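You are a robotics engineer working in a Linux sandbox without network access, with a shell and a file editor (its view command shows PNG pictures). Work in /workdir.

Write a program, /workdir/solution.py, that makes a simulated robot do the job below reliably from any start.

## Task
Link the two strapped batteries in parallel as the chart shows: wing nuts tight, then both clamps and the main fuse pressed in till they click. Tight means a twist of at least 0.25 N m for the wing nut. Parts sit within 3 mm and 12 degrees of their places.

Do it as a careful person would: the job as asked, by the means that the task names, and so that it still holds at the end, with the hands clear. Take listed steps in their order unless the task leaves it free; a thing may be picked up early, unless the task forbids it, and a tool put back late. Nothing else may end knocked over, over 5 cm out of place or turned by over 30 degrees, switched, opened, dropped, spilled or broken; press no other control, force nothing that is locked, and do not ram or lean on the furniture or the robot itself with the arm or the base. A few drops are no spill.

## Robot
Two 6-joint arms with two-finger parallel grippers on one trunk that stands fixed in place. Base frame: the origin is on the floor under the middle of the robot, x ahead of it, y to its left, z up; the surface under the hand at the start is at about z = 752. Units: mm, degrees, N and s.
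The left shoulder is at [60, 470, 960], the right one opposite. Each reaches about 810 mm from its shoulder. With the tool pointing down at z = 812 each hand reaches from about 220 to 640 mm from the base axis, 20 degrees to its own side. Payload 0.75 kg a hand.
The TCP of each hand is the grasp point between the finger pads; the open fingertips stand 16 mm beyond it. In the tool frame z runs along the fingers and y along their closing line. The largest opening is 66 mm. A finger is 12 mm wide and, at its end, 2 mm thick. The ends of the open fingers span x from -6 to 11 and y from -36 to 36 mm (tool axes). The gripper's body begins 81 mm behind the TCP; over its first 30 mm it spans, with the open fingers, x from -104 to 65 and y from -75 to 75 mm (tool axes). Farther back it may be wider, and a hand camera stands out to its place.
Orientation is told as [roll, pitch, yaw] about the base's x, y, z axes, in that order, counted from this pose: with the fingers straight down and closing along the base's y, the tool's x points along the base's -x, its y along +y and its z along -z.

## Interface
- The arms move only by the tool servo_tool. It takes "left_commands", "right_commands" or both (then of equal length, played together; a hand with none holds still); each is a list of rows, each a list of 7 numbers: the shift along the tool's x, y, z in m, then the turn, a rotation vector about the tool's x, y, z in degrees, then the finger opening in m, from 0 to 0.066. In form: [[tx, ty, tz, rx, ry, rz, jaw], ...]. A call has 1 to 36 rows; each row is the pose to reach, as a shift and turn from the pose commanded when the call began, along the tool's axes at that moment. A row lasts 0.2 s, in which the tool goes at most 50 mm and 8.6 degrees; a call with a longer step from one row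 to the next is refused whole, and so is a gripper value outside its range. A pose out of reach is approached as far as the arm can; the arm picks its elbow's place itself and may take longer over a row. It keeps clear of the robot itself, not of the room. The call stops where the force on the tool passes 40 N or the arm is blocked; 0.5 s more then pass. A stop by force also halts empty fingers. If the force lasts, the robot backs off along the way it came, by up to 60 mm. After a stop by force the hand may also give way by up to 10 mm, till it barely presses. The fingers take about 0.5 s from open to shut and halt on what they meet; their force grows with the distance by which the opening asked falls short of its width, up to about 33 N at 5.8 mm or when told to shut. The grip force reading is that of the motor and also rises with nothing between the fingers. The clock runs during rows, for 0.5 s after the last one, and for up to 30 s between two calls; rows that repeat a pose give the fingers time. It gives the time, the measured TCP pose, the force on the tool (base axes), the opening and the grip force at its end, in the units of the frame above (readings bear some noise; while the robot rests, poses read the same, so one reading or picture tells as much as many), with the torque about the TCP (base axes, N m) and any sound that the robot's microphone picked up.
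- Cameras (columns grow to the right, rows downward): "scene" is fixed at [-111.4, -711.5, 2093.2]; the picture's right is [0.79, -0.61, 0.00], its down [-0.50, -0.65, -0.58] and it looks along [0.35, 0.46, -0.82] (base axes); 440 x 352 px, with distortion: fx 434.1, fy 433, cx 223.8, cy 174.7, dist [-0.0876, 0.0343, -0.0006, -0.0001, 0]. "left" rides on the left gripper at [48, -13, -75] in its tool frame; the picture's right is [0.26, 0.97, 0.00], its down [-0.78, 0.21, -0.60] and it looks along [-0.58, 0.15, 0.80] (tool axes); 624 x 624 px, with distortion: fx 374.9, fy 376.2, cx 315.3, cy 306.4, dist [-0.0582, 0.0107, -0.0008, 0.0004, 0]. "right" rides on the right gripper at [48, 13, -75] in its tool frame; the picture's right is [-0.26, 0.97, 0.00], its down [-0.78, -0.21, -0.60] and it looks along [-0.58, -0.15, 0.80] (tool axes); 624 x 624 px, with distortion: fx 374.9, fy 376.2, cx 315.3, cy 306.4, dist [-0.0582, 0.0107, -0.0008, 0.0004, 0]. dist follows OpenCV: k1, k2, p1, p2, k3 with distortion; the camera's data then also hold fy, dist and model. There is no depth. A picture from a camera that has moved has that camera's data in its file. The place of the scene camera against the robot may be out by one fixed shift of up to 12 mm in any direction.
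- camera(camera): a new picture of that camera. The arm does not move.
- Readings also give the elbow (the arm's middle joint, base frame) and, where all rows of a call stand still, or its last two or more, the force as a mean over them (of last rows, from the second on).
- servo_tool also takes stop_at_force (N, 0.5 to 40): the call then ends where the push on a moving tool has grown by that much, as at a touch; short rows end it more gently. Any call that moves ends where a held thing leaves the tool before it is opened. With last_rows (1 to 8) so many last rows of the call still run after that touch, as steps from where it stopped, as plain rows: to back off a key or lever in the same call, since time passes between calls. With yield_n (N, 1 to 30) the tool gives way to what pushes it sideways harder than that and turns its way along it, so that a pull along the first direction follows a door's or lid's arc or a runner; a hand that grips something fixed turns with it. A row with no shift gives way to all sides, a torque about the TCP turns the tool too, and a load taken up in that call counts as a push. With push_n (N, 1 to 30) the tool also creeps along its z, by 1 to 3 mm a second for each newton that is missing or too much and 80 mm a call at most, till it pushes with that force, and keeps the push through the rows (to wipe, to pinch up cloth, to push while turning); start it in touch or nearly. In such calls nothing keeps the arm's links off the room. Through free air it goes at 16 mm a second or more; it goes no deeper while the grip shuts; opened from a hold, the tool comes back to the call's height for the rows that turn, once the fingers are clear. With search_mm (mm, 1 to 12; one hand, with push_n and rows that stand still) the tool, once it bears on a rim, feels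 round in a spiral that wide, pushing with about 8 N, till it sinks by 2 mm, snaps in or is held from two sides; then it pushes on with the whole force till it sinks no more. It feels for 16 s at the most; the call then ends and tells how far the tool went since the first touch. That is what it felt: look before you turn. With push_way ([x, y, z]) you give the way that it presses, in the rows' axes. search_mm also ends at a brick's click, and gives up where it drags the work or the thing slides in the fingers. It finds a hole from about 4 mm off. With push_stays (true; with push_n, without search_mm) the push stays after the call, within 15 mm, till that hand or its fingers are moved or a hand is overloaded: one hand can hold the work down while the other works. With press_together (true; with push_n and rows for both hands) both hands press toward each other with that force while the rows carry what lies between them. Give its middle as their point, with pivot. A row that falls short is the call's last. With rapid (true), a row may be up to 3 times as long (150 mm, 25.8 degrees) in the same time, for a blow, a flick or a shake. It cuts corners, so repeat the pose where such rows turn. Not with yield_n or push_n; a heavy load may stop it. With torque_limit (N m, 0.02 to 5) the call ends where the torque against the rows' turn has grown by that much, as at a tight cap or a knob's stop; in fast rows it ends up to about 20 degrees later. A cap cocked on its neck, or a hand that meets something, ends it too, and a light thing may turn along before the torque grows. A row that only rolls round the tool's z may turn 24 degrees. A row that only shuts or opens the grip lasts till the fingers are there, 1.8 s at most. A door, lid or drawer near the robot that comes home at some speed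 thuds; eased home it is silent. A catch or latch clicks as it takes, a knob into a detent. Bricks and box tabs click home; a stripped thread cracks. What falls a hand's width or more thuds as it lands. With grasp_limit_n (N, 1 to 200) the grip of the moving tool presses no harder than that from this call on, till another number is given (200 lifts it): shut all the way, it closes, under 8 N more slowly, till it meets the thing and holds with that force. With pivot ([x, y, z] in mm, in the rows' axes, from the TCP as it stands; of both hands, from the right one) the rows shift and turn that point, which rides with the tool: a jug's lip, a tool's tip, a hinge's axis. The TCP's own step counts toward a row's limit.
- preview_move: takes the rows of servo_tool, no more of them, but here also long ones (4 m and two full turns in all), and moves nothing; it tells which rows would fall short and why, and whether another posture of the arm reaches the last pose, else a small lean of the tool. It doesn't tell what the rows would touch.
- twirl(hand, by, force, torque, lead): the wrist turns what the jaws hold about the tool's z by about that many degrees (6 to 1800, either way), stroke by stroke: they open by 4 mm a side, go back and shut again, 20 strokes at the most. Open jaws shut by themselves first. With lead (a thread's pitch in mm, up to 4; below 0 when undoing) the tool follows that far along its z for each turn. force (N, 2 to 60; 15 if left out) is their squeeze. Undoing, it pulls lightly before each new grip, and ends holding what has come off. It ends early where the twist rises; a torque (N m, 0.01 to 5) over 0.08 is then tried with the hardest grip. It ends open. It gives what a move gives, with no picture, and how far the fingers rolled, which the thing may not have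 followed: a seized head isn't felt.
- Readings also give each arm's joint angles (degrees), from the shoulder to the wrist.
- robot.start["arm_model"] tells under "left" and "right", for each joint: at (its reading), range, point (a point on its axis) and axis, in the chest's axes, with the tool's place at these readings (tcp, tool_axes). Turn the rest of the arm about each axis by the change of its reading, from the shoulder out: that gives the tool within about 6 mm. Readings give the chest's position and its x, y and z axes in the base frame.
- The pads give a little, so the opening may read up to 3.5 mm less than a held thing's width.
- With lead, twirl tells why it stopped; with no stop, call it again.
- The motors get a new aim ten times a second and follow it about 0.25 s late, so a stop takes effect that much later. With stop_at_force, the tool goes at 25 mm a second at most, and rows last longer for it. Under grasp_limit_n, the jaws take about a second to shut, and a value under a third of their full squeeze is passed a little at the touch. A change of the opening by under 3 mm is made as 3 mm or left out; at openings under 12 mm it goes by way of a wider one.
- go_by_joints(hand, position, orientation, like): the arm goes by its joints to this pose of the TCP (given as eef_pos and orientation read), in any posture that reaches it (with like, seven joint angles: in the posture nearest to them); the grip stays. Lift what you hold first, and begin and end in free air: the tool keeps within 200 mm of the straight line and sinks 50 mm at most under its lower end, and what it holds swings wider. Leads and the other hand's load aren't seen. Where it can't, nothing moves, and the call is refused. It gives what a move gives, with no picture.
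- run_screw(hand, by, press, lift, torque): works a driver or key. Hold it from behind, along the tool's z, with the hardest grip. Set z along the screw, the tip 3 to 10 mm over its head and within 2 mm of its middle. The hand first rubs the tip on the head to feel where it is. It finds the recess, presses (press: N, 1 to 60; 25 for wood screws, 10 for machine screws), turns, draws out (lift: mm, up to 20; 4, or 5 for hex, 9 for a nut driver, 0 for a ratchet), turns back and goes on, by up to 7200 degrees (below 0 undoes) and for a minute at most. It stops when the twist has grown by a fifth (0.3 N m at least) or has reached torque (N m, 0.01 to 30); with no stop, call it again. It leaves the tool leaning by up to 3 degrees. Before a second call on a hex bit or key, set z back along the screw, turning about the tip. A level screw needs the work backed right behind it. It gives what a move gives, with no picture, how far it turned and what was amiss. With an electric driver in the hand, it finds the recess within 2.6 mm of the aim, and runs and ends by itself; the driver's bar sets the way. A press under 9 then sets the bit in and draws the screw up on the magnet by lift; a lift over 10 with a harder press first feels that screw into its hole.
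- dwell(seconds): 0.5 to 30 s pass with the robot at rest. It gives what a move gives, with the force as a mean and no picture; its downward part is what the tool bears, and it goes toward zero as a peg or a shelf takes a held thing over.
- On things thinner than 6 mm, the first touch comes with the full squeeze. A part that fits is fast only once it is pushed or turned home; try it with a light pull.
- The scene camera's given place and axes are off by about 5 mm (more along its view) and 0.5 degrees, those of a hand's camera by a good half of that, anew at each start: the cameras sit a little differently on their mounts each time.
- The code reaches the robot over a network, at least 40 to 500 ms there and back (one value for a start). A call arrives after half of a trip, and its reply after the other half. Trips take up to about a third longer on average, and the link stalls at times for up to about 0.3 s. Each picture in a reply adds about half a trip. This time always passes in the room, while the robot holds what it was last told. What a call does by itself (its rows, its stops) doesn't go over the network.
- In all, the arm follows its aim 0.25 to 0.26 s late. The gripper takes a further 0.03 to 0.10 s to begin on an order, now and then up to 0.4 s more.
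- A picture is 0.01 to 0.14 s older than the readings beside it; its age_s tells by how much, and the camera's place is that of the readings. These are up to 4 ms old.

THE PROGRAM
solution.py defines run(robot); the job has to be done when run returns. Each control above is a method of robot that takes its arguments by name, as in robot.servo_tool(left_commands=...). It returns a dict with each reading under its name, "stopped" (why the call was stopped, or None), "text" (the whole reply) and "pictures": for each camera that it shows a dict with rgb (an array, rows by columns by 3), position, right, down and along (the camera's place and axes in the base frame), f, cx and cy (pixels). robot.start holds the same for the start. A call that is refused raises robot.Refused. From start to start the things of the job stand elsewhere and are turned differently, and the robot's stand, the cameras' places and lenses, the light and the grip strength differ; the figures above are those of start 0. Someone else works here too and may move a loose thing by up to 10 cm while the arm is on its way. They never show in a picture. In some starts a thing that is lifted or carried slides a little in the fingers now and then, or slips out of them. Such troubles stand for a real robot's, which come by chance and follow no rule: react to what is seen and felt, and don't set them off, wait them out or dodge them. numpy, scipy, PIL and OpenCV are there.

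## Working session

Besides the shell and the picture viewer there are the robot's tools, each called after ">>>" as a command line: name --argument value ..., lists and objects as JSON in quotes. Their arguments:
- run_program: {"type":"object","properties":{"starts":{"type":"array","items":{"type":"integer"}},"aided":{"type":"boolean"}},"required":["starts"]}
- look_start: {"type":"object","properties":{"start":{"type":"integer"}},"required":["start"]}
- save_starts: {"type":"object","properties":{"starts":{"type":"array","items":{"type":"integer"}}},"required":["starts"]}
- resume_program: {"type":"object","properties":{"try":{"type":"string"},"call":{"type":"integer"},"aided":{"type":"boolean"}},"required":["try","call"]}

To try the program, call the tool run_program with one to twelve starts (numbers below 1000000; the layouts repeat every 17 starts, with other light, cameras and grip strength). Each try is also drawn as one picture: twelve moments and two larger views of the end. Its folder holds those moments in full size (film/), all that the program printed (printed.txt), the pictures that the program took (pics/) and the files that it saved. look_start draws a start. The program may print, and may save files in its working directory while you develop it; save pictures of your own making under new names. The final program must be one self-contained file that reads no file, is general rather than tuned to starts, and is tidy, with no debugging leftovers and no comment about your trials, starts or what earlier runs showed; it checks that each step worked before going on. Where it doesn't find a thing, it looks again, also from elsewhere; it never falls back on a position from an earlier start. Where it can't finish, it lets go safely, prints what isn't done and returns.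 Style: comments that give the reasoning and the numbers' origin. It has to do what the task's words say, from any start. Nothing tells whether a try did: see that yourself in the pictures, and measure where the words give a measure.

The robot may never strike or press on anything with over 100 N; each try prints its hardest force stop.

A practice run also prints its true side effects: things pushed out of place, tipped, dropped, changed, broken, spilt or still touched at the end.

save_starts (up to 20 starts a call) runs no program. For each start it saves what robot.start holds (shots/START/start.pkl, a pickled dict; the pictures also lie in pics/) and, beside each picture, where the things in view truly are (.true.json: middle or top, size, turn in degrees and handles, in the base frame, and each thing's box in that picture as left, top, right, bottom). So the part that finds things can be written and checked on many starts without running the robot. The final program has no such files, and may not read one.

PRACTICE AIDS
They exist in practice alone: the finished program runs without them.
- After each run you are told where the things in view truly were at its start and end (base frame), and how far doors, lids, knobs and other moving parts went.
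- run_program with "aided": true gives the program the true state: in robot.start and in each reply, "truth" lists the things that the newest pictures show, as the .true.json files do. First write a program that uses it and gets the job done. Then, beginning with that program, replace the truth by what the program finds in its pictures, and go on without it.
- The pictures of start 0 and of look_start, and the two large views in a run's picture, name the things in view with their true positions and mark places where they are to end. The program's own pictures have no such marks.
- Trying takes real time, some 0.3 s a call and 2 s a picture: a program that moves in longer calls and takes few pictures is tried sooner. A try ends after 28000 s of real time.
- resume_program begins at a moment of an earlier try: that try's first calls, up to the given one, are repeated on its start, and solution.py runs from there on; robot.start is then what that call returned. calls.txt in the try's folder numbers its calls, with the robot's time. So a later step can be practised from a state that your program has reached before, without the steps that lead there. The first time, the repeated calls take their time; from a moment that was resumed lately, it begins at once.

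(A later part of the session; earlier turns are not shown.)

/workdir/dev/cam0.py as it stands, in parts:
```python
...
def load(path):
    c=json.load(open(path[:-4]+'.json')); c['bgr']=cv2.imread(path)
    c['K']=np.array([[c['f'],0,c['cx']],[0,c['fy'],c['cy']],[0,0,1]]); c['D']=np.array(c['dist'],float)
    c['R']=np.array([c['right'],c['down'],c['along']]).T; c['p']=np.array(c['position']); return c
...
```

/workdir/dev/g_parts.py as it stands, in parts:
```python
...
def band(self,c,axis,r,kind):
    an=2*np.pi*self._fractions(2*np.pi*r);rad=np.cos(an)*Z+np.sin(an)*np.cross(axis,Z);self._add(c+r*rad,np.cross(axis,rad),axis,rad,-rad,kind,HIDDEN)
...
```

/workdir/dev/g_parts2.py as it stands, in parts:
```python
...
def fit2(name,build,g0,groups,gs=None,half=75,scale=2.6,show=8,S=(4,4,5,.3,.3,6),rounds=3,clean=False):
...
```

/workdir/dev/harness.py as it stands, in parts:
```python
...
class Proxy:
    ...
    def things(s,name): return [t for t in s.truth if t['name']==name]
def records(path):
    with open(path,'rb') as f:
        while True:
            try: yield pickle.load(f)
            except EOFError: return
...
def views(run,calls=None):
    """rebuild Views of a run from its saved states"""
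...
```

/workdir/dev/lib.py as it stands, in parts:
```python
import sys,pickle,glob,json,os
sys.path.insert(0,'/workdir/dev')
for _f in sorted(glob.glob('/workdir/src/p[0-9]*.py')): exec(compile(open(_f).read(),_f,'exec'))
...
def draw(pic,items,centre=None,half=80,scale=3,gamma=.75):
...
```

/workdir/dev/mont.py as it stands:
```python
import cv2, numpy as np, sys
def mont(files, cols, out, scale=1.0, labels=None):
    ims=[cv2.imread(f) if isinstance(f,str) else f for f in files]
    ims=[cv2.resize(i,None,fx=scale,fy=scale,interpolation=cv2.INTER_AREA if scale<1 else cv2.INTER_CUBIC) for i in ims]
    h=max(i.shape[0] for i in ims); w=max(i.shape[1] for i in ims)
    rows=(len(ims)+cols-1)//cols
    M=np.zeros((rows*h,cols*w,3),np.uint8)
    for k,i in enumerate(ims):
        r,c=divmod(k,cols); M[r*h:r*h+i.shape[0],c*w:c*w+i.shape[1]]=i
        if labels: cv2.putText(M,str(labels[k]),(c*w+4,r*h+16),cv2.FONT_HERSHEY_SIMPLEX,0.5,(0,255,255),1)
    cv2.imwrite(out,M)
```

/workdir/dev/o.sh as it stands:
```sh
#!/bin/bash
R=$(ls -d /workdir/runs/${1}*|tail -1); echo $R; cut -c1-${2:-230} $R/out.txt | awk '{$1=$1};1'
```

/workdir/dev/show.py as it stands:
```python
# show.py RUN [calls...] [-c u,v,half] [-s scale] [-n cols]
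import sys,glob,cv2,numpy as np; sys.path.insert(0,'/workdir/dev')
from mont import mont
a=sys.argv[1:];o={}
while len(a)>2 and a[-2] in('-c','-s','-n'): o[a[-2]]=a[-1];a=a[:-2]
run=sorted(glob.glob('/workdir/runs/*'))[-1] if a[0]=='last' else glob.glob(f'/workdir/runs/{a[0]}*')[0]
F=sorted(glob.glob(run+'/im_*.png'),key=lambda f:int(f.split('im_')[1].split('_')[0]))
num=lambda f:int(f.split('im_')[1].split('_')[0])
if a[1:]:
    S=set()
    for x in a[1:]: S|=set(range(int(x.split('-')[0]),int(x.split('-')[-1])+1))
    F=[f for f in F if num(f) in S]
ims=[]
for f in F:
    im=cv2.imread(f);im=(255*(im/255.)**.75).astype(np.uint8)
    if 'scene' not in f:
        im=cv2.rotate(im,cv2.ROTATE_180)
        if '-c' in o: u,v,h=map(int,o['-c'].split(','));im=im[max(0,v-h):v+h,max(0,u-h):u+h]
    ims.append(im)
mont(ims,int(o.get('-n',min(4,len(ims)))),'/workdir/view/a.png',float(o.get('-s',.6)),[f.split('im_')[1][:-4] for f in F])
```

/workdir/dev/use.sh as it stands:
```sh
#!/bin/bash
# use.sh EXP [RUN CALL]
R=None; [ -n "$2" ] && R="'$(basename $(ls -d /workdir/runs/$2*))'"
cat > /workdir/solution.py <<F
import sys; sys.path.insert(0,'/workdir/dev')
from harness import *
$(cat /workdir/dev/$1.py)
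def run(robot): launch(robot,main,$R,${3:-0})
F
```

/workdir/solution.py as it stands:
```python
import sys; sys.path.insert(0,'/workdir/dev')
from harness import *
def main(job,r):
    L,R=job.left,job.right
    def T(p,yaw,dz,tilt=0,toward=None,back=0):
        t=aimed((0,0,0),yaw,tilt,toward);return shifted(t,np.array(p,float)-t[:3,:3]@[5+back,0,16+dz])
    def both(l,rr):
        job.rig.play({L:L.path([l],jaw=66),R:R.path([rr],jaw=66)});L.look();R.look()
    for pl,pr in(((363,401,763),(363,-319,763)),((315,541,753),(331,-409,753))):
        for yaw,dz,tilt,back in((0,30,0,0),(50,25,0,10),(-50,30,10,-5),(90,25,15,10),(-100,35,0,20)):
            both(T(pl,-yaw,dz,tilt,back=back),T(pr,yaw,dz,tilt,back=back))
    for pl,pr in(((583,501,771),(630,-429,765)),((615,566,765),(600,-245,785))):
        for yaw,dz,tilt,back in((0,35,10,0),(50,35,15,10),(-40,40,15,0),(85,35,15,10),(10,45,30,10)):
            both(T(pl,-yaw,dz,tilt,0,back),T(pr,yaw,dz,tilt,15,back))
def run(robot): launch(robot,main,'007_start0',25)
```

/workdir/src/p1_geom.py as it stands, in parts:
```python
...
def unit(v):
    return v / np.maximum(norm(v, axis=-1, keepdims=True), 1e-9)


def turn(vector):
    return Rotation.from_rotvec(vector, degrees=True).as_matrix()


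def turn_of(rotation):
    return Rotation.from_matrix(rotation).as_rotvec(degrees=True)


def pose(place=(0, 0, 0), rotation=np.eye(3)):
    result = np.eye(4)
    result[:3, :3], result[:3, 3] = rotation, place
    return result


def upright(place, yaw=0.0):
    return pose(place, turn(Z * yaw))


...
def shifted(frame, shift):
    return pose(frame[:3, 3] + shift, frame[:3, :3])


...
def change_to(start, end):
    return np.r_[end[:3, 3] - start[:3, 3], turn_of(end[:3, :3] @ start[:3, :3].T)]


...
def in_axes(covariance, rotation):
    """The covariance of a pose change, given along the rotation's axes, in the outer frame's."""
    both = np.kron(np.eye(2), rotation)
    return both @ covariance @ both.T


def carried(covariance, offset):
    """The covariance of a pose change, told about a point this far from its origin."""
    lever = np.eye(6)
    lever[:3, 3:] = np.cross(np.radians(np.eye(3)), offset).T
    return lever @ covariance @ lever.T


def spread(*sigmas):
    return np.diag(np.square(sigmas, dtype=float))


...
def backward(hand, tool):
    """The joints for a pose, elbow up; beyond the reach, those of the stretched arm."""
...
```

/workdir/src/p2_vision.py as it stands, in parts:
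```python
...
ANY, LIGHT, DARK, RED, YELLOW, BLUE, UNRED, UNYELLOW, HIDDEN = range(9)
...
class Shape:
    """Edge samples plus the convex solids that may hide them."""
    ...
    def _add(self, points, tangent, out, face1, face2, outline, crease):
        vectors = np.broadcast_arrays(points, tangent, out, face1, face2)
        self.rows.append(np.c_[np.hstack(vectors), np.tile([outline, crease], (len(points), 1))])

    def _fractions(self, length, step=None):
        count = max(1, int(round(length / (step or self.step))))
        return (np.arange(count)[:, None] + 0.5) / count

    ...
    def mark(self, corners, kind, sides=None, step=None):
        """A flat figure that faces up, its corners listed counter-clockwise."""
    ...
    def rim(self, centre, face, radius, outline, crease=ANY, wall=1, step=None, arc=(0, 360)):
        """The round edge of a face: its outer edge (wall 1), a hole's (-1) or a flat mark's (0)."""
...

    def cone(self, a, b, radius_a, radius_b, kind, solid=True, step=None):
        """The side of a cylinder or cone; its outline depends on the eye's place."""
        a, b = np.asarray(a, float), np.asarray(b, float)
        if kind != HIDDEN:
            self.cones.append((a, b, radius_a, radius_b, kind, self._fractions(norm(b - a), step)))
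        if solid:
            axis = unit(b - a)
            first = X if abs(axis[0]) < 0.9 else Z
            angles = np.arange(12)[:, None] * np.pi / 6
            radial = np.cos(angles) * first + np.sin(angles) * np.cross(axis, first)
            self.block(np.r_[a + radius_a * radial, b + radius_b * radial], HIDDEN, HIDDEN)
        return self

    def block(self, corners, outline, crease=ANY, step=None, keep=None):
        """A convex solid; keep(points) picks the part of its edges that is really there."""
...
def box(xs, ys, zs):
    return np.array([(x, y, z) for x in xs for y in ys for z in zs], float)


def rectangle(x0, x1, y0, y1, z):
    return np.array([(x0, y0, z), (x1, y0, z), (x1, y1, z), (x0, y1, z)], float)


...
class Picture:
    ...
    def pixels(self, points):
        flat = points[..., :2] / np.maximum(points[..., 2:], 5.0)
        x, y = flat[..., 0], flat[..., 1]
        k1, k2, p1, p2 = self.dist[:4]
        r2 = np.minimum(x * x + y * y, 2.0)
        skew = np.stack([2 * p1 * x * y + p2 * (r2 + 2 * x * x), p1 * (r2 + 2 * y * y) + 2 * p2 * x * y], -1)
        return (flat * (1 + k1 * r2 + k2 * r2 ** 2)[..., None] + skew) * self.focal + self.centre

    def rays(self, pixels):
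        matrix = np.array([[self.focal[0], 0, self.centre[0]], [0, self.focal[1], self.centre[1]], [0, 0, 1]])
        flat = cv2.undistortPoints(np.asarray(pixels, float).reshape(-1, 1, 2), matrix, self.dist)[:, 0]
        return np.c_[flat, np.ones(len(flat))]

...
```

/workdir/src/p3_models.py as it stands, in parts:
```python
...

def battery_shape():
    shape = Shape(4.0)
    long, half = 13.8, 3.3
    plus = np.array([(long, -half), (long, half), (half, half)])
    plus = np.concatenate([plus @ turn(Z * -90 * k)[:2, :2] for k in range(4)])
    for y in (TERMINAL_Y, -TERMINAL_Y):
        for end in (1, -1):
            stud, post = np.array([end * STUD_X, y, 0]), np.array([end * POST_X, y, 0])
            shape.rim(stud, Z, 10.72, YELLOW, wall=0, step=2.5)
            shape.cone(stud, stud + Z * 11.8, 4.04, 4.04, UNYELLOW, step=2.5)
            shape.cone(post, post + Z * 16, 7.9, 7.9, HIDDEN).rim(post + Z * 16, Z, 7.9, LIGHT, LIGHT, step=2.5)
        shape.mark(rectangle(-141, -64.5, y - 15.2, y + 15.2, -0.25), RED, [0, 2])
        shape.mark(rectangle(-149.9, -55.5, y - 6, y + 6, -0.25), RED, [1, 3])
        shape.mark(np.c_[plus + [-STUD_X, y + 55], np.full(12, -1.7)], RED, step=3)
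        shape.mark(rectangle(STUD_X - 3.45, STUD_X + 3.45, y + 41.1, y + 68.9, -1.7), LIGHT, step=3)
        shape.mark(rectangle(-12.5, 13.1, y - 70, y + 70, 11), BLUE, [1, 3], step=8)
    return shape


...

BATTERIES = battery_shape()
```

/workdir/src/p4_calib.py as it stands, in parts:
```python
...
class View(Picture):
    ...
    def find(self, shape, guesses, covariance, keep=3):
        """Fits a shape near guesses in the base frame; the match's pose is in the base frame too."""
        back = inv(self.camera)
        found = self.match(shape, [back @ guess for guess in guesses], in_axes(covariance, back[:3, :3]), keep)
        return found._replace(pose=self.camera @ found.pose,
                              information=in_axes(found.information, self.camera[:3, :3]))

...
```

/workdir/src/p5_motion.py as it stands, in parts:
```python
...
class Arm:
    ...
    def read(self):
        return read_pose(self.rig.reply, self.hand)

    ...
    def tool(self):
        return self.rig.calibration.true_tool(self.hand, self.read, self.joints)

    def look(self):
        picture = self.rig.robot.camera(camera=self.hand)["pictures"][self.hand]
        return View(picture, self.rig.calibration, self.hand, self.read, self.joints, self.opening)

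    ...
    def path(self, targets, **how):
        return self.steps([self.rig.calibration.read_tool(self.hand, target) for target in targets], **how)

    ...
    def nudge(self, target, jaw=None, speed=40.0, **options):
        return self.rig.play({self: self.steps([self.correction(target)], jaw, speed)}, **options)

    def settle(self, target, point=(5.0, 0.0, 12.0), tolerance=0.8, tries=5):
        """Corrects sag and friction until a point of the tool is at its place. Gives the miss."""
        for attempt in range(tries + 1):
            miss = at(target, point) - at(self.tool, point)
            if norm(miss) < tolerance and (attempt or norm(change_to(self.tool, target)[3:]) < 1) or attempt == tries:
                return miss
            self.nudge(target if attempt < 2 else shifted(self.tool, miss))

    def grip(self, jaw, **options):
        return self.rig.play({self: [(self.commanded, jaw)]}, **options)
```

View /workdir/view/a.png

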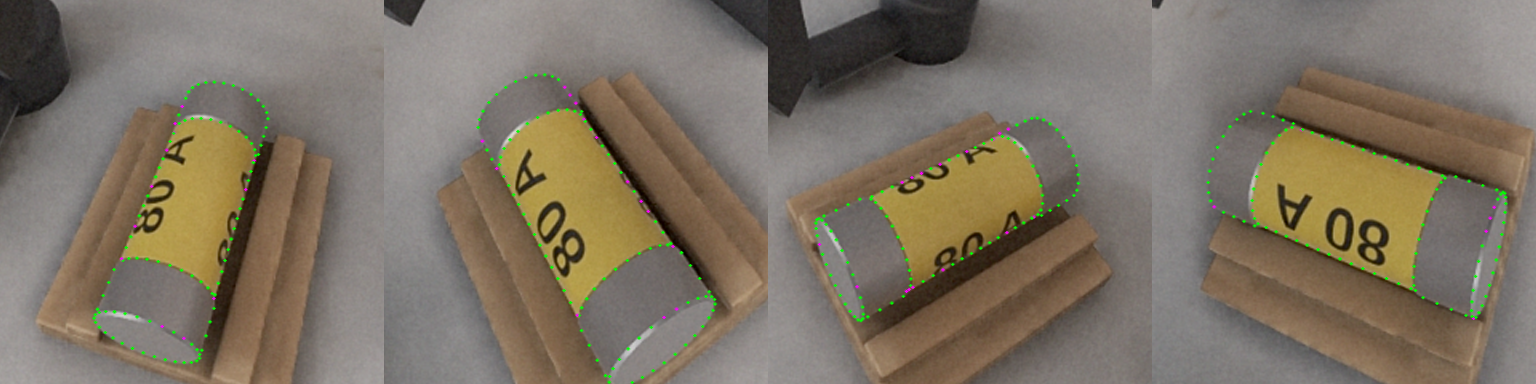

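```bash
cd /workdir; python3 - <<'E'
import sys;sys.path.insert(0,'dev')
from harness import *
ims=[]
for v in views('008',[73,76,79,82,85]):
    ims.append(draw(v,[],v.pixels(at(inv(v.camera),[600,-245,775.])),190,1.25))
mont(ims,3,'view/a.png')
E
```

```text
(no output)
```

View /workdir/view/a.png

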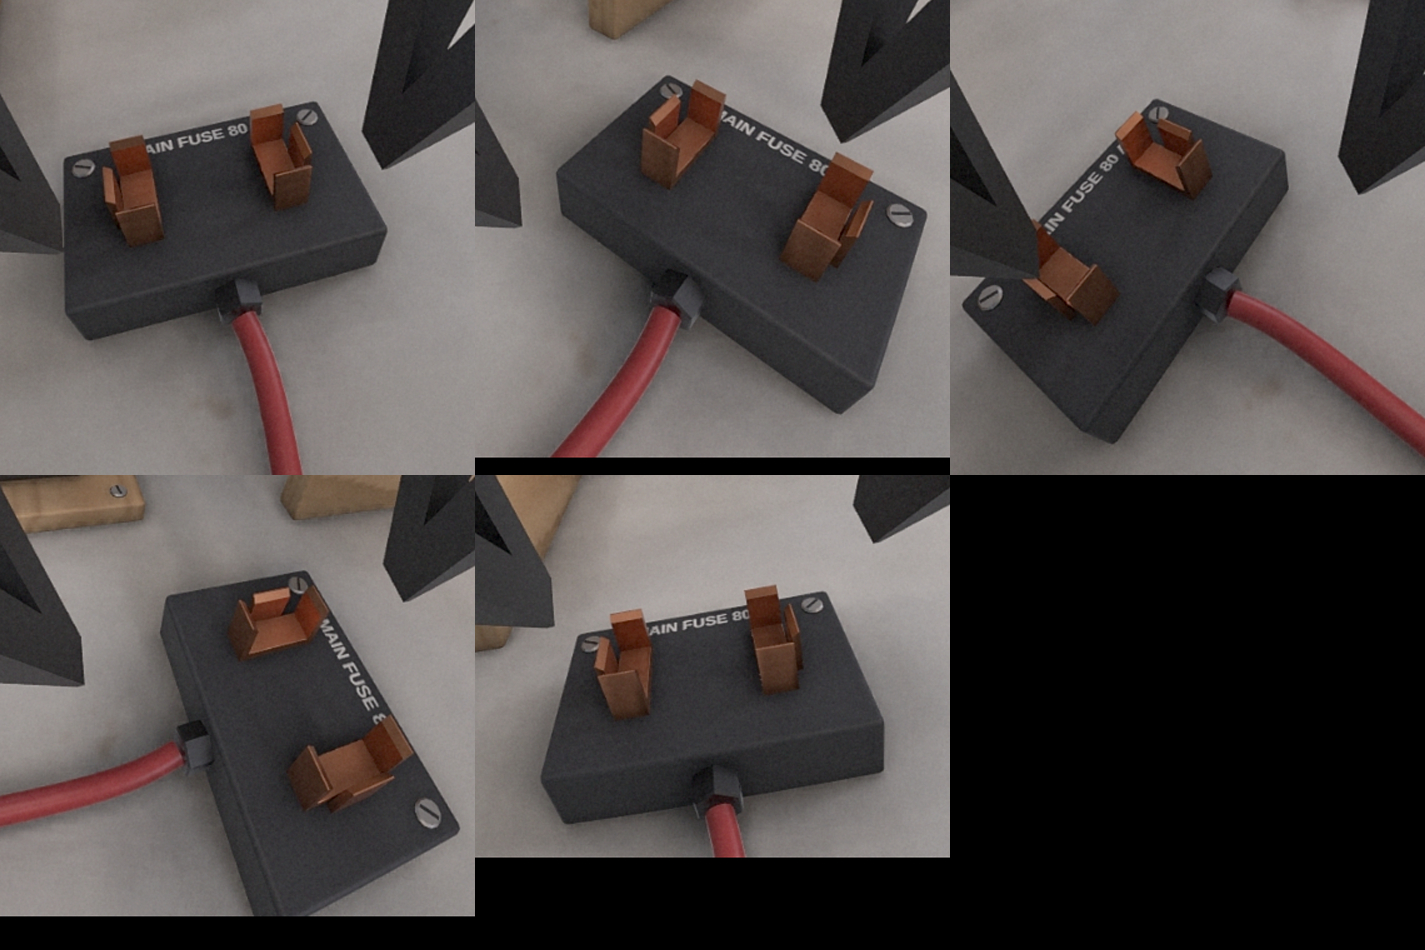

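```bash
cd /workdir; python3 - <<'E'
import sys;sys.path.insert(0,'dev')
from harness import *
V={v.n:v for v in views('008',[73,76,79,82,85])}
T={73:(0,0),76:(475,0),82:(0,475),85:(475,475)}
P={'sL':{73:(83,167),76:(671,91),82:(298,584),85:(591,644)},'sR':{73:(307,117),76:(901,216),82:(427,813),85:(812,605)},
'fl':{73:(64,157),76:(667,75),82:(308,571),85:(579,634)},'fr':{73:(317,101),76:(927,211),82:(459,828),85:(825,591)},
'nr':{73:(386,231),76:(873,385),85:(884,722)},'nl':{73:(66,311),76:(557,172),82:(167,596),85:(542,775)},
'nrb':{73:(377,264),76:(841,413),85:(883,771)},
'Rfl':{73:(249,110),76:(836,153),82:(391,720),85:(745,590)},'Rfr':{73:(281,104),76:(872,171),82:(411,756),85:(776,586)},
'Rnl':{73:(274,175),76:(795,221),82:(308,747),85:(757,646)},'Rnr':{73:(310,167),76:(837,245),82:(329,789),85:(796,643)},
'Rnlb':{73:(279,208),76:(782,261),82:(289,773),85:(762,693)},'Rnrb':{73:(308,201),76:(817,281),82:(305,811),85:(797,688)},
'Lnl':{73:(115,211),76:(642,130),85:(601,675)},'Lfr':{73:(143,135),76:(726,95),85:(642,610)},'Reb':{73:(311,156),76:(861,236),85:(801,633)},'Ref':{73:(297,122),76:(873,201),85:(792,604)}}
for k,o in P.items():
    A=np.zeros((3,3));b=np.zeros(3);R=[]
    for n,p in o.items():
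        v=V[n];c=np.round(v.pixels(at(inv(v.camera),[600,-245,775.])));px=c-190+(474-(np.array(p)-T[n]))/1.25
        d=unit(v.camera[:3,:3]@v.rays(px)[0]);M=np.eye(3)-np.outer(d,d);A+=M;b+=M@v.camera[:3,3];R.append((M,v.camera[:3,3]))
    x=np.linalg.solve(A,b);print(k,x,np.round([norm(M@(x-e)) for M,e in R],1))
E
```

```text
sL [ 649.07 -199.18  761.76] [0.1 0.5 0.5 0.6]
sR [ 647.84 -285.32  762.63] [0.4 0.8 0.9 0.9]
fl [ 659.11 -191.24  758.47] [0.2 0.1 0.8 0.7]
fr [ 655.25 -292.19  762.06] [0.2 0.6 0.8 0.7]
nr [ 598.35 -292.84  759.43] [1.  0.8 0.3]
nl [ 597.12 -193.05  761.93] [0.5 0.4 0.7 0.8]
nrb [ 596.42 -292.1   740.21] [0.6 0.9 0.6]
Rfl [ 642.17 -261.22  779.27] [0.5 0.3 1.6 1. ]
Rfr [ 640.89 -272.02  780.2 ] [0.3 0.6 1.4 0.7]
Rnl [ 613.09 -260.8   781.07] [0.7 0.3 1.1 1.1]
Rnr [ 613.54 -272.01  780.04] [0.4 0.2 0.5 0.5]
Rnlb [ 612.57 -261.51  763.01] [0.4 0.6 0.8 1.8]
Rnrb [ 613.07 -271.91  762.13] [0.1 0.5 0.8 1.1]
Lnl [ 613.58 -212.95  780.84] [0.4 0.5 0.5]
Lfr [ 641.87 -223.89  779.8 ] [0.3 0.4 0.3]
Reb [ 622.   -275.64  775.57] [1.3 1.3 0.4]
Ref [ 635.07 -275.51  776.51] [0.2 0.3 0.2]
```

```bash
cd /workdir; cat >> dev/g_parts2.py <<'E'
    def holder2(g):
        s=Shape(3.);s.block(box((-g['l'],g['l']),(-g['w'],g['w']),(-g['d'],0)),DARK,HIDDEN,step=5)
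        for e in(1,-1):
            s.rim([g['sx'],e*g['sy'],g['sz']],Z,g['sr'],LIGHT,wall=0,step=1.5)
            for f in(1,-1):
                ys=(e*g['y0'],e*g['y1'])
                s.block(box((f*g['c0'],f*(g['c0']+g['t'])),ys,(0,g['z1'])),RED,HIDDEN,step=2,keep=lambda p:(p[:,2]<g['z1']-.1))
                s.block([(f*(x+d),y,z) for x,z in((g['c0'],g['z1']),(g['c1'],g['z2'])) for d in(0,g['t']) for y in ys],RED,HIDDEN,step=2,keep=lambda p:p[:,2]>g['z1']+.1)
            s.block(box((-g['ew'],g['ew']),(e*g['ey'],e*(g['ey']+g['t'])),(0,g['ez'])),RED,HIDDEN,step=2,keep=lambda p:p[:,2]<g['ez']-.1)
            s.block([(x,e*(y+d),z) for y,z in((g['ey'],g['ez']),(g['ey2'],g['ez2'])) for d in(0,g['t']) for x in (-g['ew'],g['ew'])],RED,HIDDEN,step=2,keep=lambda p:p[:,2]>g['ez']+.1)
            s.block(box((-g['c0'],g['c0']),(e*g['y0'],e*g['y1']),(0,g['fz'])),RED,HIDDEN,step=2,keep=lambda p:abs(p[:,0])<g['c0']-.1)
        return s
    if w=='holder': fit2(w,holder2,dict(l=30,w=50,d=20,sx=21,sy=43,sz=1.5,sr=3.7,y0=18.5,y1=29.5,c0=11.5,t=1.3,z1=14,c1=13.5,z2=20,ew=6.5,ey=30,ez=11,ey2=32.5,ez2=16,fz=1.5),[([73,76,79,82,85],upright([627.5,-242.3,760],-.5))],half=150,scale=1.3,show=4,S=(1,1,1,.3,.3,1),gs=dict(t=.3))
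E
python3 dev/g_parts2.py holder | tail -2
```

```text
holder [ 626.35 -242.4   761.91] -0.0 [np.float64(0.77), np.float64(0.79), np.float64(0.73), np.float64(0.67), np.float64(0.84)]
med|r| 0.22 l=29.63(0.07) w=50.11(0.10) d=23.54(0.18) sx=21.04(0.18) sy=42.50(0.11) sz=1.70(0.20) sr=3.91(0.04) y0=18.25(0.04) y1=29.44(0.06) c0=11.67(0.07) t=1.97(0.07) z1=16.80(0.59) c1=12.29(0.08) z2=19.52(0.09) ew=7.16(0.11) ey=30.50(0.09) ez=14.03(1.26) ey2=30.89(0.11) ez2=15.96(0.14) fz=3.22(0.20)
```

View /workdir/view/a.png

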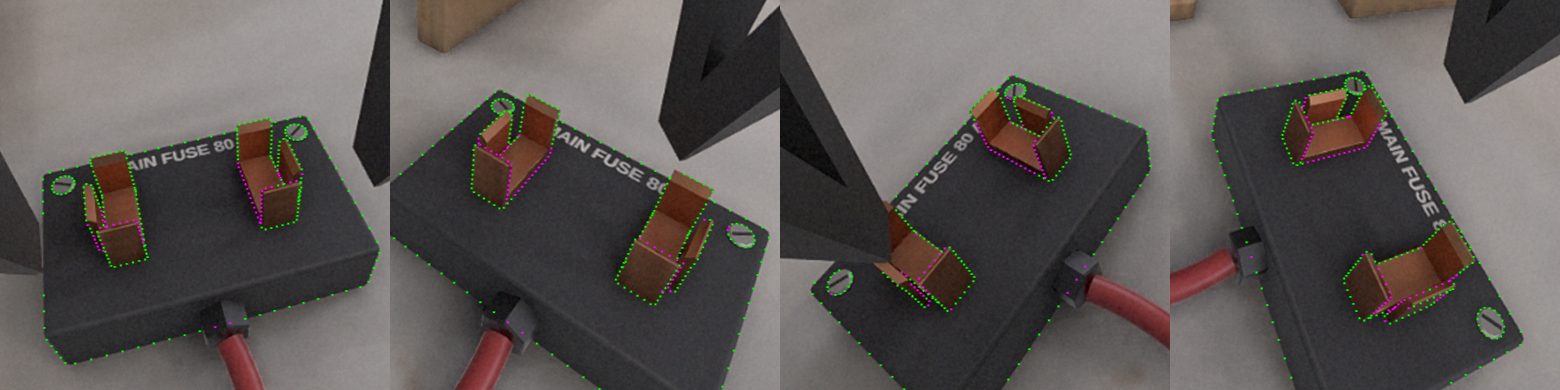

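```bash
cd /workdir; python3 - <<'E'
import re
s=open('src/p2_vision.py').read()
s=s.replace('''    def cone(self, a, b,''','''    def band(self, centre, axis, radius, kind):
        """A line round a level cylinder; the axis points from the line's inner side to its outer one."""
        angles = 2 * np.pi * self._fractions(2 * np.pi * radius)
        radial = np.cos(angles) * Z + np.sin(angles) * np.cross(axis, Z)
        self._add(centre + radius * radial, np.cross(axis, radial), axis, radial, -radial, kind, HIDDEN)
        return self

    def cone(self, a, b,''')
open('src/p2_vision.py','w').write(s)
s=open('src/p3_models.py').read()
s=s.replace('''def battery_shape():
    shape = Shape(4.0)
    long, half = 13.8, 3.3
    plus = np.array([(long, -half), (long, half), (half, half)])
    plus = np.concatenate([plus @ turn(Z * -90 * k)[:2, :2] for k in range(4)])
''','''def plus_sign(long, half):
    arm = np.array([(long, -half), (long, half), (half, half)])
    return np.concatenate([arm @ turn(Z * -90 * k)[:2, :2] for k in range(4)])


def battery_shape():
    shape = Shape(4.0)
    plus = plus_sign(13.8, 3.3)
''')
s=s.replace('''BATTERIES = battery_shape()
''','''# A ring lug: under the ring's middle, with x toward the cable.
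LUG_PLATE, SLEEVE_AXIS, SLEEVE_RADIUS, SLEEVE_X = 1.8, 5.8, 6.45, (24.3, 52.3)


def lug_shape(kind):
    start, end = (np.array([x, 0, SLEEVE_AXIS]) for x in SLEEVE_X)
    shape = Shape(2.0).rim(Z * LUG_PLATE, Z, 10.6, ANY, ANY, arc=(42, 318))
    shape.rim(Z * LUG_PLATE, Z, 4.65, ANY, ANY, wall=-1, step=1.5)
    shape.mark(rectangle(9, 19, -6.8, 6.8, LUG_PLATE), ANY, [0, 2])
    shape.cone(start - 5.3 * X, start, 6.0, 6.0, ANY).cone(start, end, SLEEVE_RADIUS, SLEEVE_RADIUS, kind)
    return shape.rim(start, -X, SLEEVE_RADIUS, kind, kind, step=1.5).rim(end, X, SLEEVE_RADIUS, kind, HIDDEN, step=1.5)


# A wing nut: under its hole, with x along the wings.
HUB_RADIUS, HUB_HEIGHT, WING_TIP, WING_TOP, WING_HALF = 8.5, 11.2, 18.9, 22.9, 1.9


def nut_shape():
    top = Z * HUB_HEIGHT
    shape = Shape(1.5).cone(0 * Z, top, HUB_RADIUS, HUB_RADIUS, ANY).rim(top, Z, HUB_RADIUS, ANY, ANY)
    shape.rim(top, Z, 4.43, DARK, DARK, wall=-1, step=1.0).rim(0 * Z, -Z, HUB_RADIUS, ANY, HIDDEN)
    wing = ((5.3, HUB_HEIGHT), (12.0, WING_TOP), (WING_TIP, WING_TOP), (18.65, 11.55), (7.0, 1.3))
    for end in (1, -1):
        shape.block([(end * x, y, z) for x, z in wing for y in (-WING_HALF, WING_HALF)], ANY, ANY,
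                    keep=lambda points: (points[:, 2] > HUB_HEIGHT + 0.4) | (abs(points[:, 0]) > HUB_RADIUS))
    return shape


# A push-on clamp: under its cap, with x toward the cable.
CAP_RADIUS, CAP_HEIGHT = 15.4, 24.0


def clamp_shape(kind):
    shoulder_z = Z * (CAP_HEIGHT - 2.3)
    shape = Shape(2.5).cone(0 * Z, shoulder_z, CAP_RADIUS, CAP_RADIUS, kind)
    shape.rim(shoulder_z, Z, CAP_RADIUS, kind, HIDDEN).rim(0 * Z, -Z, CAP_RADIUS, kind, HIDDEN)
    shape.cone((12, 0, 8.7), (44, 0, 8.7), 7.05, 7.05, HIDDEN).cone((18, 0, 8.7), (44, 0, 8.7), 7.05, 7.05, kind)
    sign = plus_sign(6.4, 1.53) if kind == RED else rectangle(-6.4, 6.4, -1.53, 1.53, 0)[:, :2]
    return shape.mark(np.c_[sign, np.full(len(sign), CAP_HEIGHT)], LIGHT, step=1.5)


# The fuse: its middle, with x along it.
FUSE_RADIUS, FUSE_HALF, LABEL_HALF = 11.1, 29.0, 17.85


def fuse_shape():
    shape = Shape(2.5).cone(-X * LABEL_HALF, X * LABEL_HALF, 10.6, 10.6, YELLOW)
    for end in (X, -X):
        shape.cone(end * LABEL_HALF, end * FUSE_HALF, FUSE_RADIUS, FUSE_RADIUS, ANY)
        shape.rim(end * FUSE_HALF, end, FUSE_RADIUS, ANY, ANY).band(end * LABEL_HALF, end, 10.7, YELLOW)
    return shape


# The fuse holder: the middle of its box's top, with y along the fuse and the feed cable toward -x.
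HOLDER_HEIGHT, CLIP_FLOOR, CLIP_TOP, CLIP_Y = 22.0, 3.0, 19.5, (18.25, 29.45)


def holder_shape():
    shape = Shape(2.0).block(box((-29.7, 29.7), (-50.1, 50.1), (-HOLDER_HEIGHT - 1, 0)), DARK, HIDDEN, step=5)
    for end in (1, -1):
        ys = end * np.array(CLIP_Y)
        shape.rim((21, end * 42.5, 1.7), Z, 3.9, LIGHT, wall=0, step=1.5)
        for side in (1, -1):
            leaf = ((11.65, 0), (13.7, 0), (14.1, CLIP_TOP), (12.5, CLIP_TOP))
            shape.block([(side * x, y, z) for x, z in leaf for y in ys], RED, HIDDEN,
                        keep=lambda points: (abs(points[:, 0]) > 13) | (points[:, 2] > 10))
        shape.block(box((-7.15, 7.15), (end * 30.6, end * 32.7), (0, 16)), RED, HIDDEN)
        shape.block(box((-11.65, 11.65), ys, (0, CLIP_FLOOR)), HIDDEN, HIDDEN)
    return shape


BATTERIES, NUT, FUSE, HOLDER = battery_shape(), nut_shape(), fuse_shape(), holder_shape()
LUGS = {"red": lug_shape(RED), "black": lug_shape(DARK)}
CLAMPS = {"red": clamp_shape(RED), "black": clamp_shape(DARK)}
''')
open('src/p3_models.py','w').write(s)
E
python3 - <<'E'
import sys;sys.path.insert(0,'/workdir/dev')
from harness import *
for v in views('007',[50,52,55,58]):
    g=upright(v.tool[:3,3],0)
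    # lug in tool frame guess
    G=v.tool@pose((5+32.5,0,16+1.5),np.diag([-1,1,-1.]))
    m=v.find(LUGS['red'],[G],spread(3,3,3,4,4,4))
    L=inv(v.tool)@m.pose;print(v.n,m.share,m.count,L[:3,3],turn_of(L[:3,:3]@np.diag([-1,1,-1.])),m.pose[:3,3],np.sqrt(np.diag(inv(m.information+1e-3*np.eye(6)))))
E
```

```text
50 0.5818261039813234 54.6916537742444 [39.61 -0.32 17.48] [ 2.19  0.2  -0.02] [ 349.06 -421.87  740.23] [0.06 0.08 0.41 1.37 0.92 0.23]
52 0.6487760510499734 60.9849487986975 [39.61 -0.12 16.92] [-0.26  1.03 -0.01] [ 347.78 -419.35  763.04] [0.04 0.07 0.32 1.26 0.82 0.22]
55 0.6436602461714347 60.504063140114866 [39.63 -0.13 17.01] [0.08 1.01 0.1 ] [ 344.97 -419.62  833.38] [0.04 0.07 0.33 1.26 0.8  0.22]
58 0.6341948492012556 59.61431582491802 [39.64 -0.12 17.08] [0.63 0.86 0.17] [ 348.83 -421.58  963.43] [0.04 0.07 0.34 1.22 0.81 0.23]
```

```bash
cd /workdir; cat > dev/x.py <<'E'
from harness import *
FLIP=np.diag([-1,1,-1.])
def held_lug(a,v,colour,guess):
    m=v.find(LUGS[colour],[v.tool@guess],in_axes(spread(2,1,2,3,4,2),v.tool[:3,:3]))
    L=inv(v.tool)@m.pose;print('held',round(m.share,2),L[:3,3],turn_of(L[:3,:3]@FLIP));v.screens.append((LUGS[colour],inv(v.camera)@m.pose,1.))
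    return L
def local(job,v,p):
    B=shifted(job.bank,0*Z);m=v.find(BATTERIES,[B],carried(spread(1,1,1,.25,.25,.4),B[:3,3]-at(B,p)))
    print('local',round(m.share,2),int(m.count),at(m.pose,p)-at(B,p));return m.pose
def tr(r,name): return [(t['centre'],t['yaw'],t['tilt']) for t in r.things(name)]
def st(a,label=''): print(label,'tool',a.tool[:3,3],'cmd-read',change_to(a.read,a.commanded),'F',a.force,'open',a.opening)
E
cat > dev/e3.py <<'E'
from x import *
def main(job,r):
    a=job.right;L=held_lug(a,a.look(),'red',pose((39.6,0,17),FLIP))
    p=np.array([-135,-100,0.]);B=job.bank
    def T(dz): return B@upright(p+Z*dz,118-8.6)@inv(L)
    a.go(shifted(a.tool,Z*40),T(80));r.camera(camera='scene');print(tr(r,'red ring lug'))
    a.go(T(25),speed=15);print(a.settle(T(25),L[:3,3],tries=2))
    v=a.look();L=held_lug(a,v,'red',L);B=local(job,v,p);r.camera(camera='scene');print(tr(r,'red ring lug'))
    print(a.settle(T(16),L[:3,3],tolerance=.6));v=a.look();L=held_lug(a,v,'red',L);B=local(job,v,p);print('ring',at(inv(B)@a.tool,L[:3,3])-p)
    for dz in(12,8,4,1):
        a.nudge(T(dz));st(a);v=a.look();L=held_lug(a,v,'red',L);print('ring',at(inv(B)@a.tool,L[:3,3])-p)
    a.grip(25);a.look();a.go(shifted(a.tool,Z*60));a.look();r.camera(camera='scene');print(tr(r,'red ring lug'))
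E
dev/use.sh e3 007 59
```

```text
(no output)
```

>>> resume_program --try "runs/007_start0" --call 59 --aided true

```text
start 0: the program ran to its end; ended at 75 s after 27 calls; force stops 0; side effects: none; picture: runs/009_start0/film.png
truly, at the start (base frame, mm): red ring lug middle [266.0, -259.0, 746.0], turned -95.0 degrees; red ring lug middle [331.0, -409.0, 746.0], turned 141.0 degrees; black ring lug middle [315.0, 541.0, 746.0], turned -69.0 degrees; black ring lug middle [296.0, 379.0, 746.0], turned 55.0 degrees; wing nut middle [365.0, -215.0, 751.0], turned -33.0 degrees; wing nut middle [363.0, -319.0, 751.0], turned 14.0 degrees; red push-on clamp middle [630.0, -429.0, 752.0], turned 174.0 degrees; wing nut middle [411.0, 356.0, 751.0], turned -22.0 degrees; wing nut middle [363.0, 401.0, 751.0], turned 5.0 degrees; black push-on clamp middle [607.0, 566.0, 752.0], turned 5.0 degrees; main fuse middle [583.0, 501.0, 759.0], turned -3.0 degrees; red link middle [275.0, -344.0, 745.0]
truly, at the end (base frame, mm): red ring lug middle [302.0, 151.0, 929.0], turned -127.0 degrees; red ring lug middle [277.0, -11.0, 929.0], turned 109.0 degrees; black ring lug middle [315.0, 541.0, 746.0], turned -69.0 degrees; black ring lug middle [296.0, 379.0, 746.0], turned 55.0 degrees; wing nut middle [365.0, -215.0, 751.0], turned -33.0 degrees; wing nut middle [363.0, -319.0, 751.0], turned 14.0 degrees; red push-on clamp middle [630.0, -429.0, 752.0], turned 174.0 degrees; wing nut middle [411.0, 356.0, 751.0], turned -22.0 degrees; wing nut middle [363.0, 401.0, 751.0], turned 5.0 degrees; black push-on clamp middle [607.0, 566.0, 752.0], turned 5.0 degrees; main fuse middle [583.0, 501.0, 759.0], turned -3.0 degrees; red link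 middle [264.0, 74.0, 925.0]; black link middle [331.0, 457.0, 745.0]; black feed middle [497.0, 467.0, 745.0]; fuse rest middle [583.0, 499.0, 746.0], turned -3.0 degrees
```

```bash
cd /workdir; dev/o.sh; python3 dev/show.py last 61-200 -s .5 -n 4
```

```text
/workdir/runs/009_start0
[60 t58] held 0.65 [39.64 -0.12 17.09] [0.42 0.71 0.09]
[62 t62] [([280.0, -11.0, 1007.0], 110.0, 1)]
[65 t64] [1.52 2.15 3.62]
[66 t64] held 0.7 [39.83 -0.17 16.89] [ 0.06 0.93 -0.04]
[66 t64] local 0.58 43 [ 1.16 -0.99 -0.08]
[67 t64] [([275.0, -12.0, 950.0], 110.0, 2)]
[72 t69] [-0.15 0.76 -1.86]
[73 t69] held 0.69 [39.84 -0.12 16.88] [ 0.06 0.91 -0.02]
[73 t69] local 0.51 35 [ 1.03 -1.09 0.01]
[73 t69] ring [ 0.26 -0.7 17.77]
[74 t70] tool [274.1 7.41 958.57] cmd-read [-0.37 -0.4 1.13 0.14 0.02 -0.51] F [-0.6 -3.4 0.7] open 10.8
[75 t70] held 0.69 [39.84 -0.13 16.91] [0.33 0.89 0.03]
[75 t70] ring [ 2.6 0.26 18.68]
[76 t70] tool [273.5 8.5 952.76] cmd-read [-2.13 -1.54 -4.08 -0.52 0.46 -0.54] F [-0.2 -0.8 3.4] open 10.8
[77 t70] held 0.71 [39.84 -0.1 16.83] [0.21 0.9 0.08]
[77 t70] ring [ 1.89 1.32 12.95]
[78 t71] tool [273.5 8.83 949.86] cmd-read [ -3.92 -3. -10.44 -1.16 0.89 -0.51] F [0.5 1.2 6.9] open 10.8
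[79 t71] held 0.69 [40.08 -0.04 14.04] [1.05 5.1 0.21]
[79 t71] ring [ 1.95 1.35 12.83]
[80 t72] tool [271.86 6.73 938.41] cmd-read [-3.54 -3.17 -8.31 -0.49 1.01 -0.13] F [ 1.1 2.6 10.2] open 10.8
[81 t72] held 0.59 [40.17 0.06 11.3 ] [0.9 8.59 0.21]
[81 t72] ring [-0.4 -0.4 2.03]
[86 t75] [([302.0, 151.0, 929.0], -127.0, 4), ([277.0, -11.0, 929.0], 109.0, 3)]
[86 t75] real 51
```

View /workdir/view/a.png

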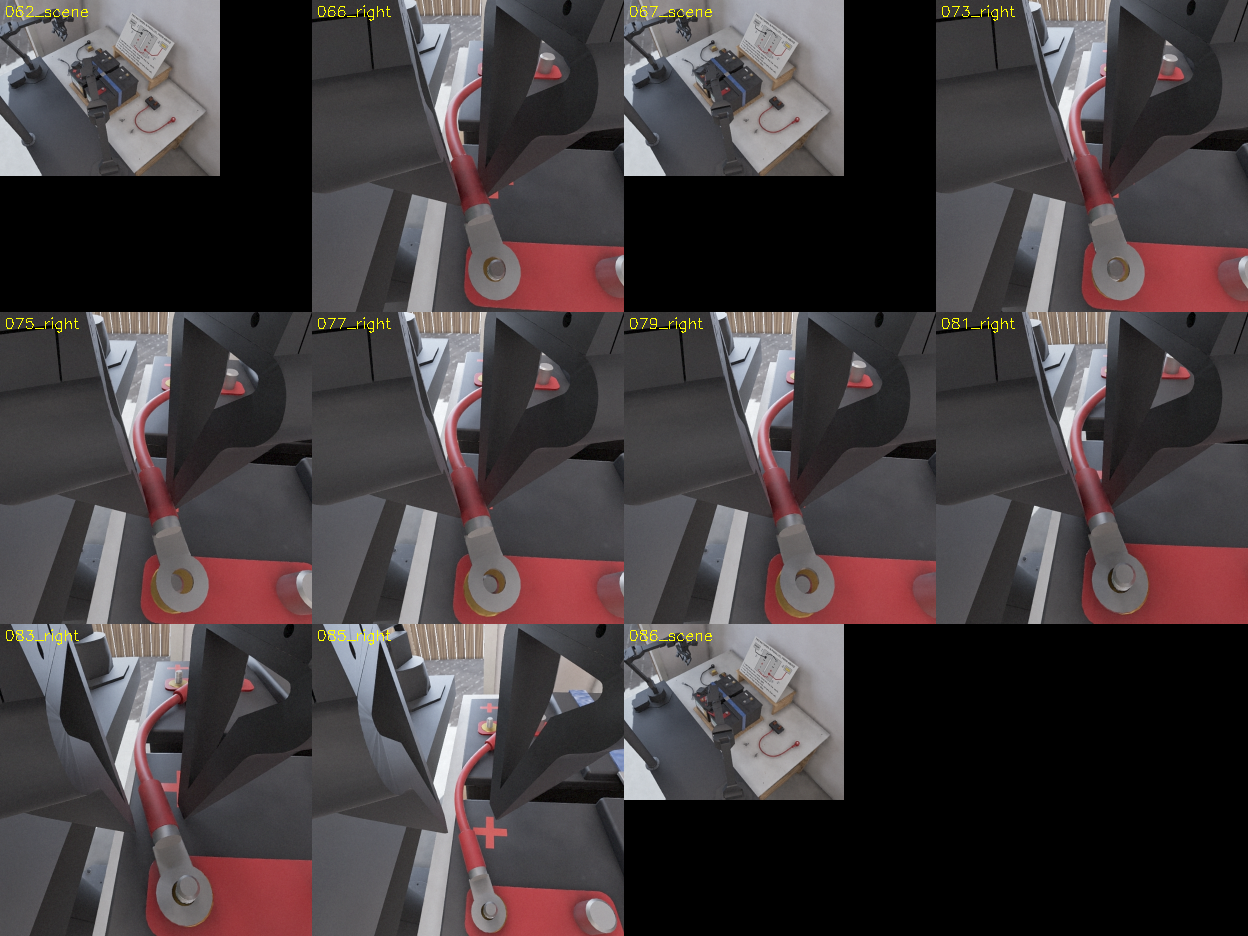

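```bash
cd /workdir; cat > dev/jl.py <<'E'
from harness import *
def jl(run,hand,calls=None):
    run=glob.glob(f'/workdir/runs/{run}*')[0];St=dict(records(run+'/states.pkl'))
    class Up(pickle.Unpickler):
        def persistent_load(p,i): return None
    last=None
    for n,name,a,r in records(run+'/log2.pkl'):
        if name=='servo_tool' and hand+'_commands' in a and n in St:
            arm=getattr(Up(io.BytesIO(St[n])).load().rig,hand)
            qc=backward(hand,arm.commanded);qr=backward(hand,arm.read)
            if last is not None and (calls is None or n in calls): yield n,len(a[hand+'_commands']),qc,qr,qc-last[0],qr-last[1],arm
            last=(qc,qr)
if __name__=='__main__':
    f=lambda v:' '.join(f'{x:6.2f}' for x in v)
    for n,k,qc,qr,dc,dr,arm in jl(sys.argv[1],sys.argv[2]): print(n,k,'dcmd',f(dc),'| dread',f(dr),'| lag',f(qc-qr))
E
python3 dev/jl.py 009 right; python3 dev/jl.py 007 right | sed -n 8,40p
```

```text
63 4 dcmd   0.00  -1.33  12.89  -0.01 -11.56  -0.16 | dread   0.02   0.23  10.94  -0.17 -10.61   0.21 | lag   0.26  -1.23   0.97   0.24  -0.34   0.60
64 1 dcmd   0.26  -1.20   0.90   0.25  -0.31   0.59 | dread   0.28  -0.92   1.37   0.30  -0.74   0.86 | lag   0.25  -1.51   0.51   0.19   0.08   0.33
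65 1 dcmd  -0.02  -0.28  -0.45  -0.05   0.42  -0.26 | dread   0.00  -0.20   0.17  -0.01   0.45   0.01 | lag   0.22  -1.59  -0.11   0.15   0.06   0.06
68 1 dcmd  -0.14  -0.45   1.78  -0.12  -2.41  -0.23 | dread   0.02  -0.32   0.76  -0.05  -2.06  -0.30 | lag   0.06  -1.72   0.90   0.07  -0.29   0.13
69 1 dcmd  -0.16  -0.11   0.97  -0.09  -0.32   0.10 | dread  -0.03  -0.28   1.17   0.07  -0.54  -0.05 | lag  -0.07  -1.56   0.70  -0.09  -0.07   0.28
70 1 dcmd  -0.18  -0.03   0.12   0.00  -0.09  -0.18 | dread  -0.01  -0.26   0.55   0.00  -0.29  -0.01 | lag  -0.25  -1.33   0.28  -0.08   0.13   0.11
71 1 dcmd  -0.17   0.23  -0.42   0.00   0.20  -0.17 | dread  -0.18   0.00  -0.12  -0.00   0.26  -0.28 | lag  -0.24  -1.10  -0.03  -0.08   0.06   0.22
72 1 dcmd   0.02   0.35  -0.50  -0.00   0.15   0.02 | dread  -0.04   0.03  -0.32   0.00   0.15  -0.03 | lag  -0.19  -0.78  -0.20  -0.08   0.06   0.27
74 1 dcmd   0.15   0.45   0.37  -0.26  -0.60   0.43 | dread  -0.03  -0.07  -0.06  -0.41  -0.44   0.20 | lag  -0.01  -0.26   0.23   0.07  -0.10   0.50
76 1 dcmd   0.11   0.80   0.72   0.34  -0.52   0.09 | dread   0.03   0.47   0.30   0.21  -0.55   0.00 | lag   0.07   0.07   0.65   0.20  -0.07   0.58
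78 1 dcmd   0.11   0.36   1.15   0.06  -0.83   0.06 | dread   0.04   0.06   0.46  -0.07  -0.59   0.04 | lag   0.13   0.38   1.35   0.33  -0.32   0.61
80 1 dcmd  -1.39  -1.62   4.73   3.75  -4.61  -2.33 | dread  -1.20  -1.21   4.40   3.36  -4.16  -1.62 | lag  -0.07  -0.03   1.69   0.71  -0.77  -0.10
82 1 dcmd   0.00   0.00   0.00   0.00   0.00   0.00 | dread  -0.06  -0.02   0.03   0.22  -0.06  -0.11 | lag  -0.00  -0.01   1.66   0.49  -0.71   0.00
84 2 dcmd   0.01  -0.49 -12.27  -0.55  11.79   0.81 | dread   0.05   0.02 -10.65   0.01  10.98   0.40 | lag  -0.04  -0.53   0.03  -0.07   0.10   0.41
28 11 dcmd  -2.89  18.19  15.78  -0.00 -33.97 -83.89 | dread  -1.72  18.36  15.64   0.78 -34.20 -84.32 | lag  -0.55  -0.20   0.69  -1.81   0.30   1.15
29 1 dcmd  -0.58  -0.17   0.67  -1.81   0.28   1.13 | dread  -0.61   0.12   0.49  -1.52   0.14   0.25 | lag  -0.51  -0.49   0.87  -2.10   0.44   2.03
30 1 dcmd   0.05  -0.32   0.19  -0.26   0.18   0.86 | dread  -0.02   0.03   0.20  -0.69   0.10   1.35 | lag  -0.43  -0.83   0.86  -1.66   0.53   1.53
31 1 dcmd   0.28  -0.22  -0.23   0.03   0.45   0.25 | dread   0.00   0.02   0.05  -0.00   0.43   0.10 | lag  -0.16  -1.07   0.58  -1.63   0.55   1.67
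32 1 dcmd   0.27   0.01  -0.67   0.04   0.66   0.23 | dread   0.32  -0.01  -0.12  -0.12   0.56   0.62 | lag  -0.21  -1.04   0.03  -1.47   0.64   1.29
33 1 dcmd   0.02   0.25  -0.90   0.03   0.65  -0.01 | dread   0.08  -0.08  -0.82   0.04   0.54   0.05 | lag  -0.27  -0.72  -0.05  -1.48   0.75   1.22
35 1 dcmd  -0.33   4.77   1.43   0.24  -7.08  -0.82 | dread  -0.05   4.43   0.12   0.15  -5.99  -0.27 | lag  -0.55  -0.38   1.27  -1.39  -0.33   0.67
36 1 dcmd  -0.29   0.40   1.23   0.25  -1.06  -0.76 | dread   0.03   0.44   1.27   0.60  -1.24  -1.21 | lag  -0.87  -0.41   1.22  -1.73  -0.15   1.11
37 1 dcmd  -0.31  -0.08  -0.04  -0.26   0.22   0.37 | dread  -0.59  -0.02   0.03   0.20   0.19  -0.36 | lag  -0.59  -0.47   1.15  -2.20  -0.12   1.84
38 1 dcmd   0.12  -0.03  -0.13   0.01   0.17   0.11 | dread   0.07  -0.01  -0.02  -0.10   0.25   0.16 | lag  -0.53  -0.50   1.04  -2.09  -0.20   1.80
39 1 dcmd   0.09   0.06  -0.28   0.01   0.22   0.08 | dread  -0.01   0.01  -0.02   0.03   0.15  -0.04 | lag  -0.43  -0.44   0.77  -2.11  -0.13   1.92
40 1 dcmd   0.09   0.11  -0.38   0.01   0.26   0.08 | dread  -0.01   0.04   0.01   0.07   0.23  -0.08 | lag  -0.32  -0.37   0.39  -2.16  -0.09   2.07
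42 1 dcmd   0.25   2.47   0.03  -0.65  -3.23   0.93 | dread  -0.02   2.02  -0.01  -0.38  -3.06   0.41 | lag  -0.04   0.07   0.43  -2.44  -0.26   2.59
43 1 dcmd   0.28   1.08   0.02  -0.16  -0.78   0.39 | dread   0.32   1.25  -0.00  -0.23  -0.95   0.62 | lag  -0.08  -0.10   0.45  -2.37  -0.08   2.36
44 1 dcmd  -0.04  -0.20   0.03   0.14   0.18  -0.32 | dread  -0.08   0.05  -0.06   0.09   0.29  -0.06 | lag  -0.05  -0.35   0.54  -2.33  -0.19   2.11
45 1 dcmd   0.05  -0.15  -0.12   0.02   0.28   0.03 | dread  -0.01  -0.01  -0.02  -0.00   0.03  -0.00 | lag   0.01  -0.50   0.44  -2.30   0.05   2.15
46 1 dcmd   0.05  -0.14  -0.10   0.02   0.25   0.03 | dread   0.17   0.00  -0.05  -0.09   0.26   0.26 | lag  -0.11  -0.64   0.38  -2.19   0.03   1.92
47 1 dcmd  -0.08  -0.06  -0.23   0.02   0.29  -0.10 | dread   0.04   0.01  -0.25  -0.00   0.24   0.04 | lag  -0.23  -0.71   0.40  -2.17   0.08   1.77
49 1 dcmd   0.00   0.00   0.00   0.00   0.00   0.00 | dread  -0.01  -0.09  -0.12   0.32   0.19  -0.30 | lag  -0.22  -0.62   0.52  -2.49  -0.11   2.07
51 1 dcmd   0.06  -5.80  -0.29   2.31   5.83  -2.31 | dread   0.00  -4.79  -0.03   1.45   4.80  -1.43 | lag  -0.17  -1.63   0.27  -1.64   0.91   1.19
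54 2 dcmd  -0.00 -12.57  -3.34   0.00  15.91  -0.00 | dread  -0.04 -13.27  -2.54  -0.30  16.00   0.02 | lag  -0.12  -0.93  -0.54  -1.34   0.83   1.17
57 4 dcmd  -0.00 -13.26 -14.76   0.00  28.02  -0.00 | dread  -0.50 -13.16 -15.02  -0.50  28.40   0.17 | lag   0.38  -1.02  -0.28  -0.84   0.44   1.00
```

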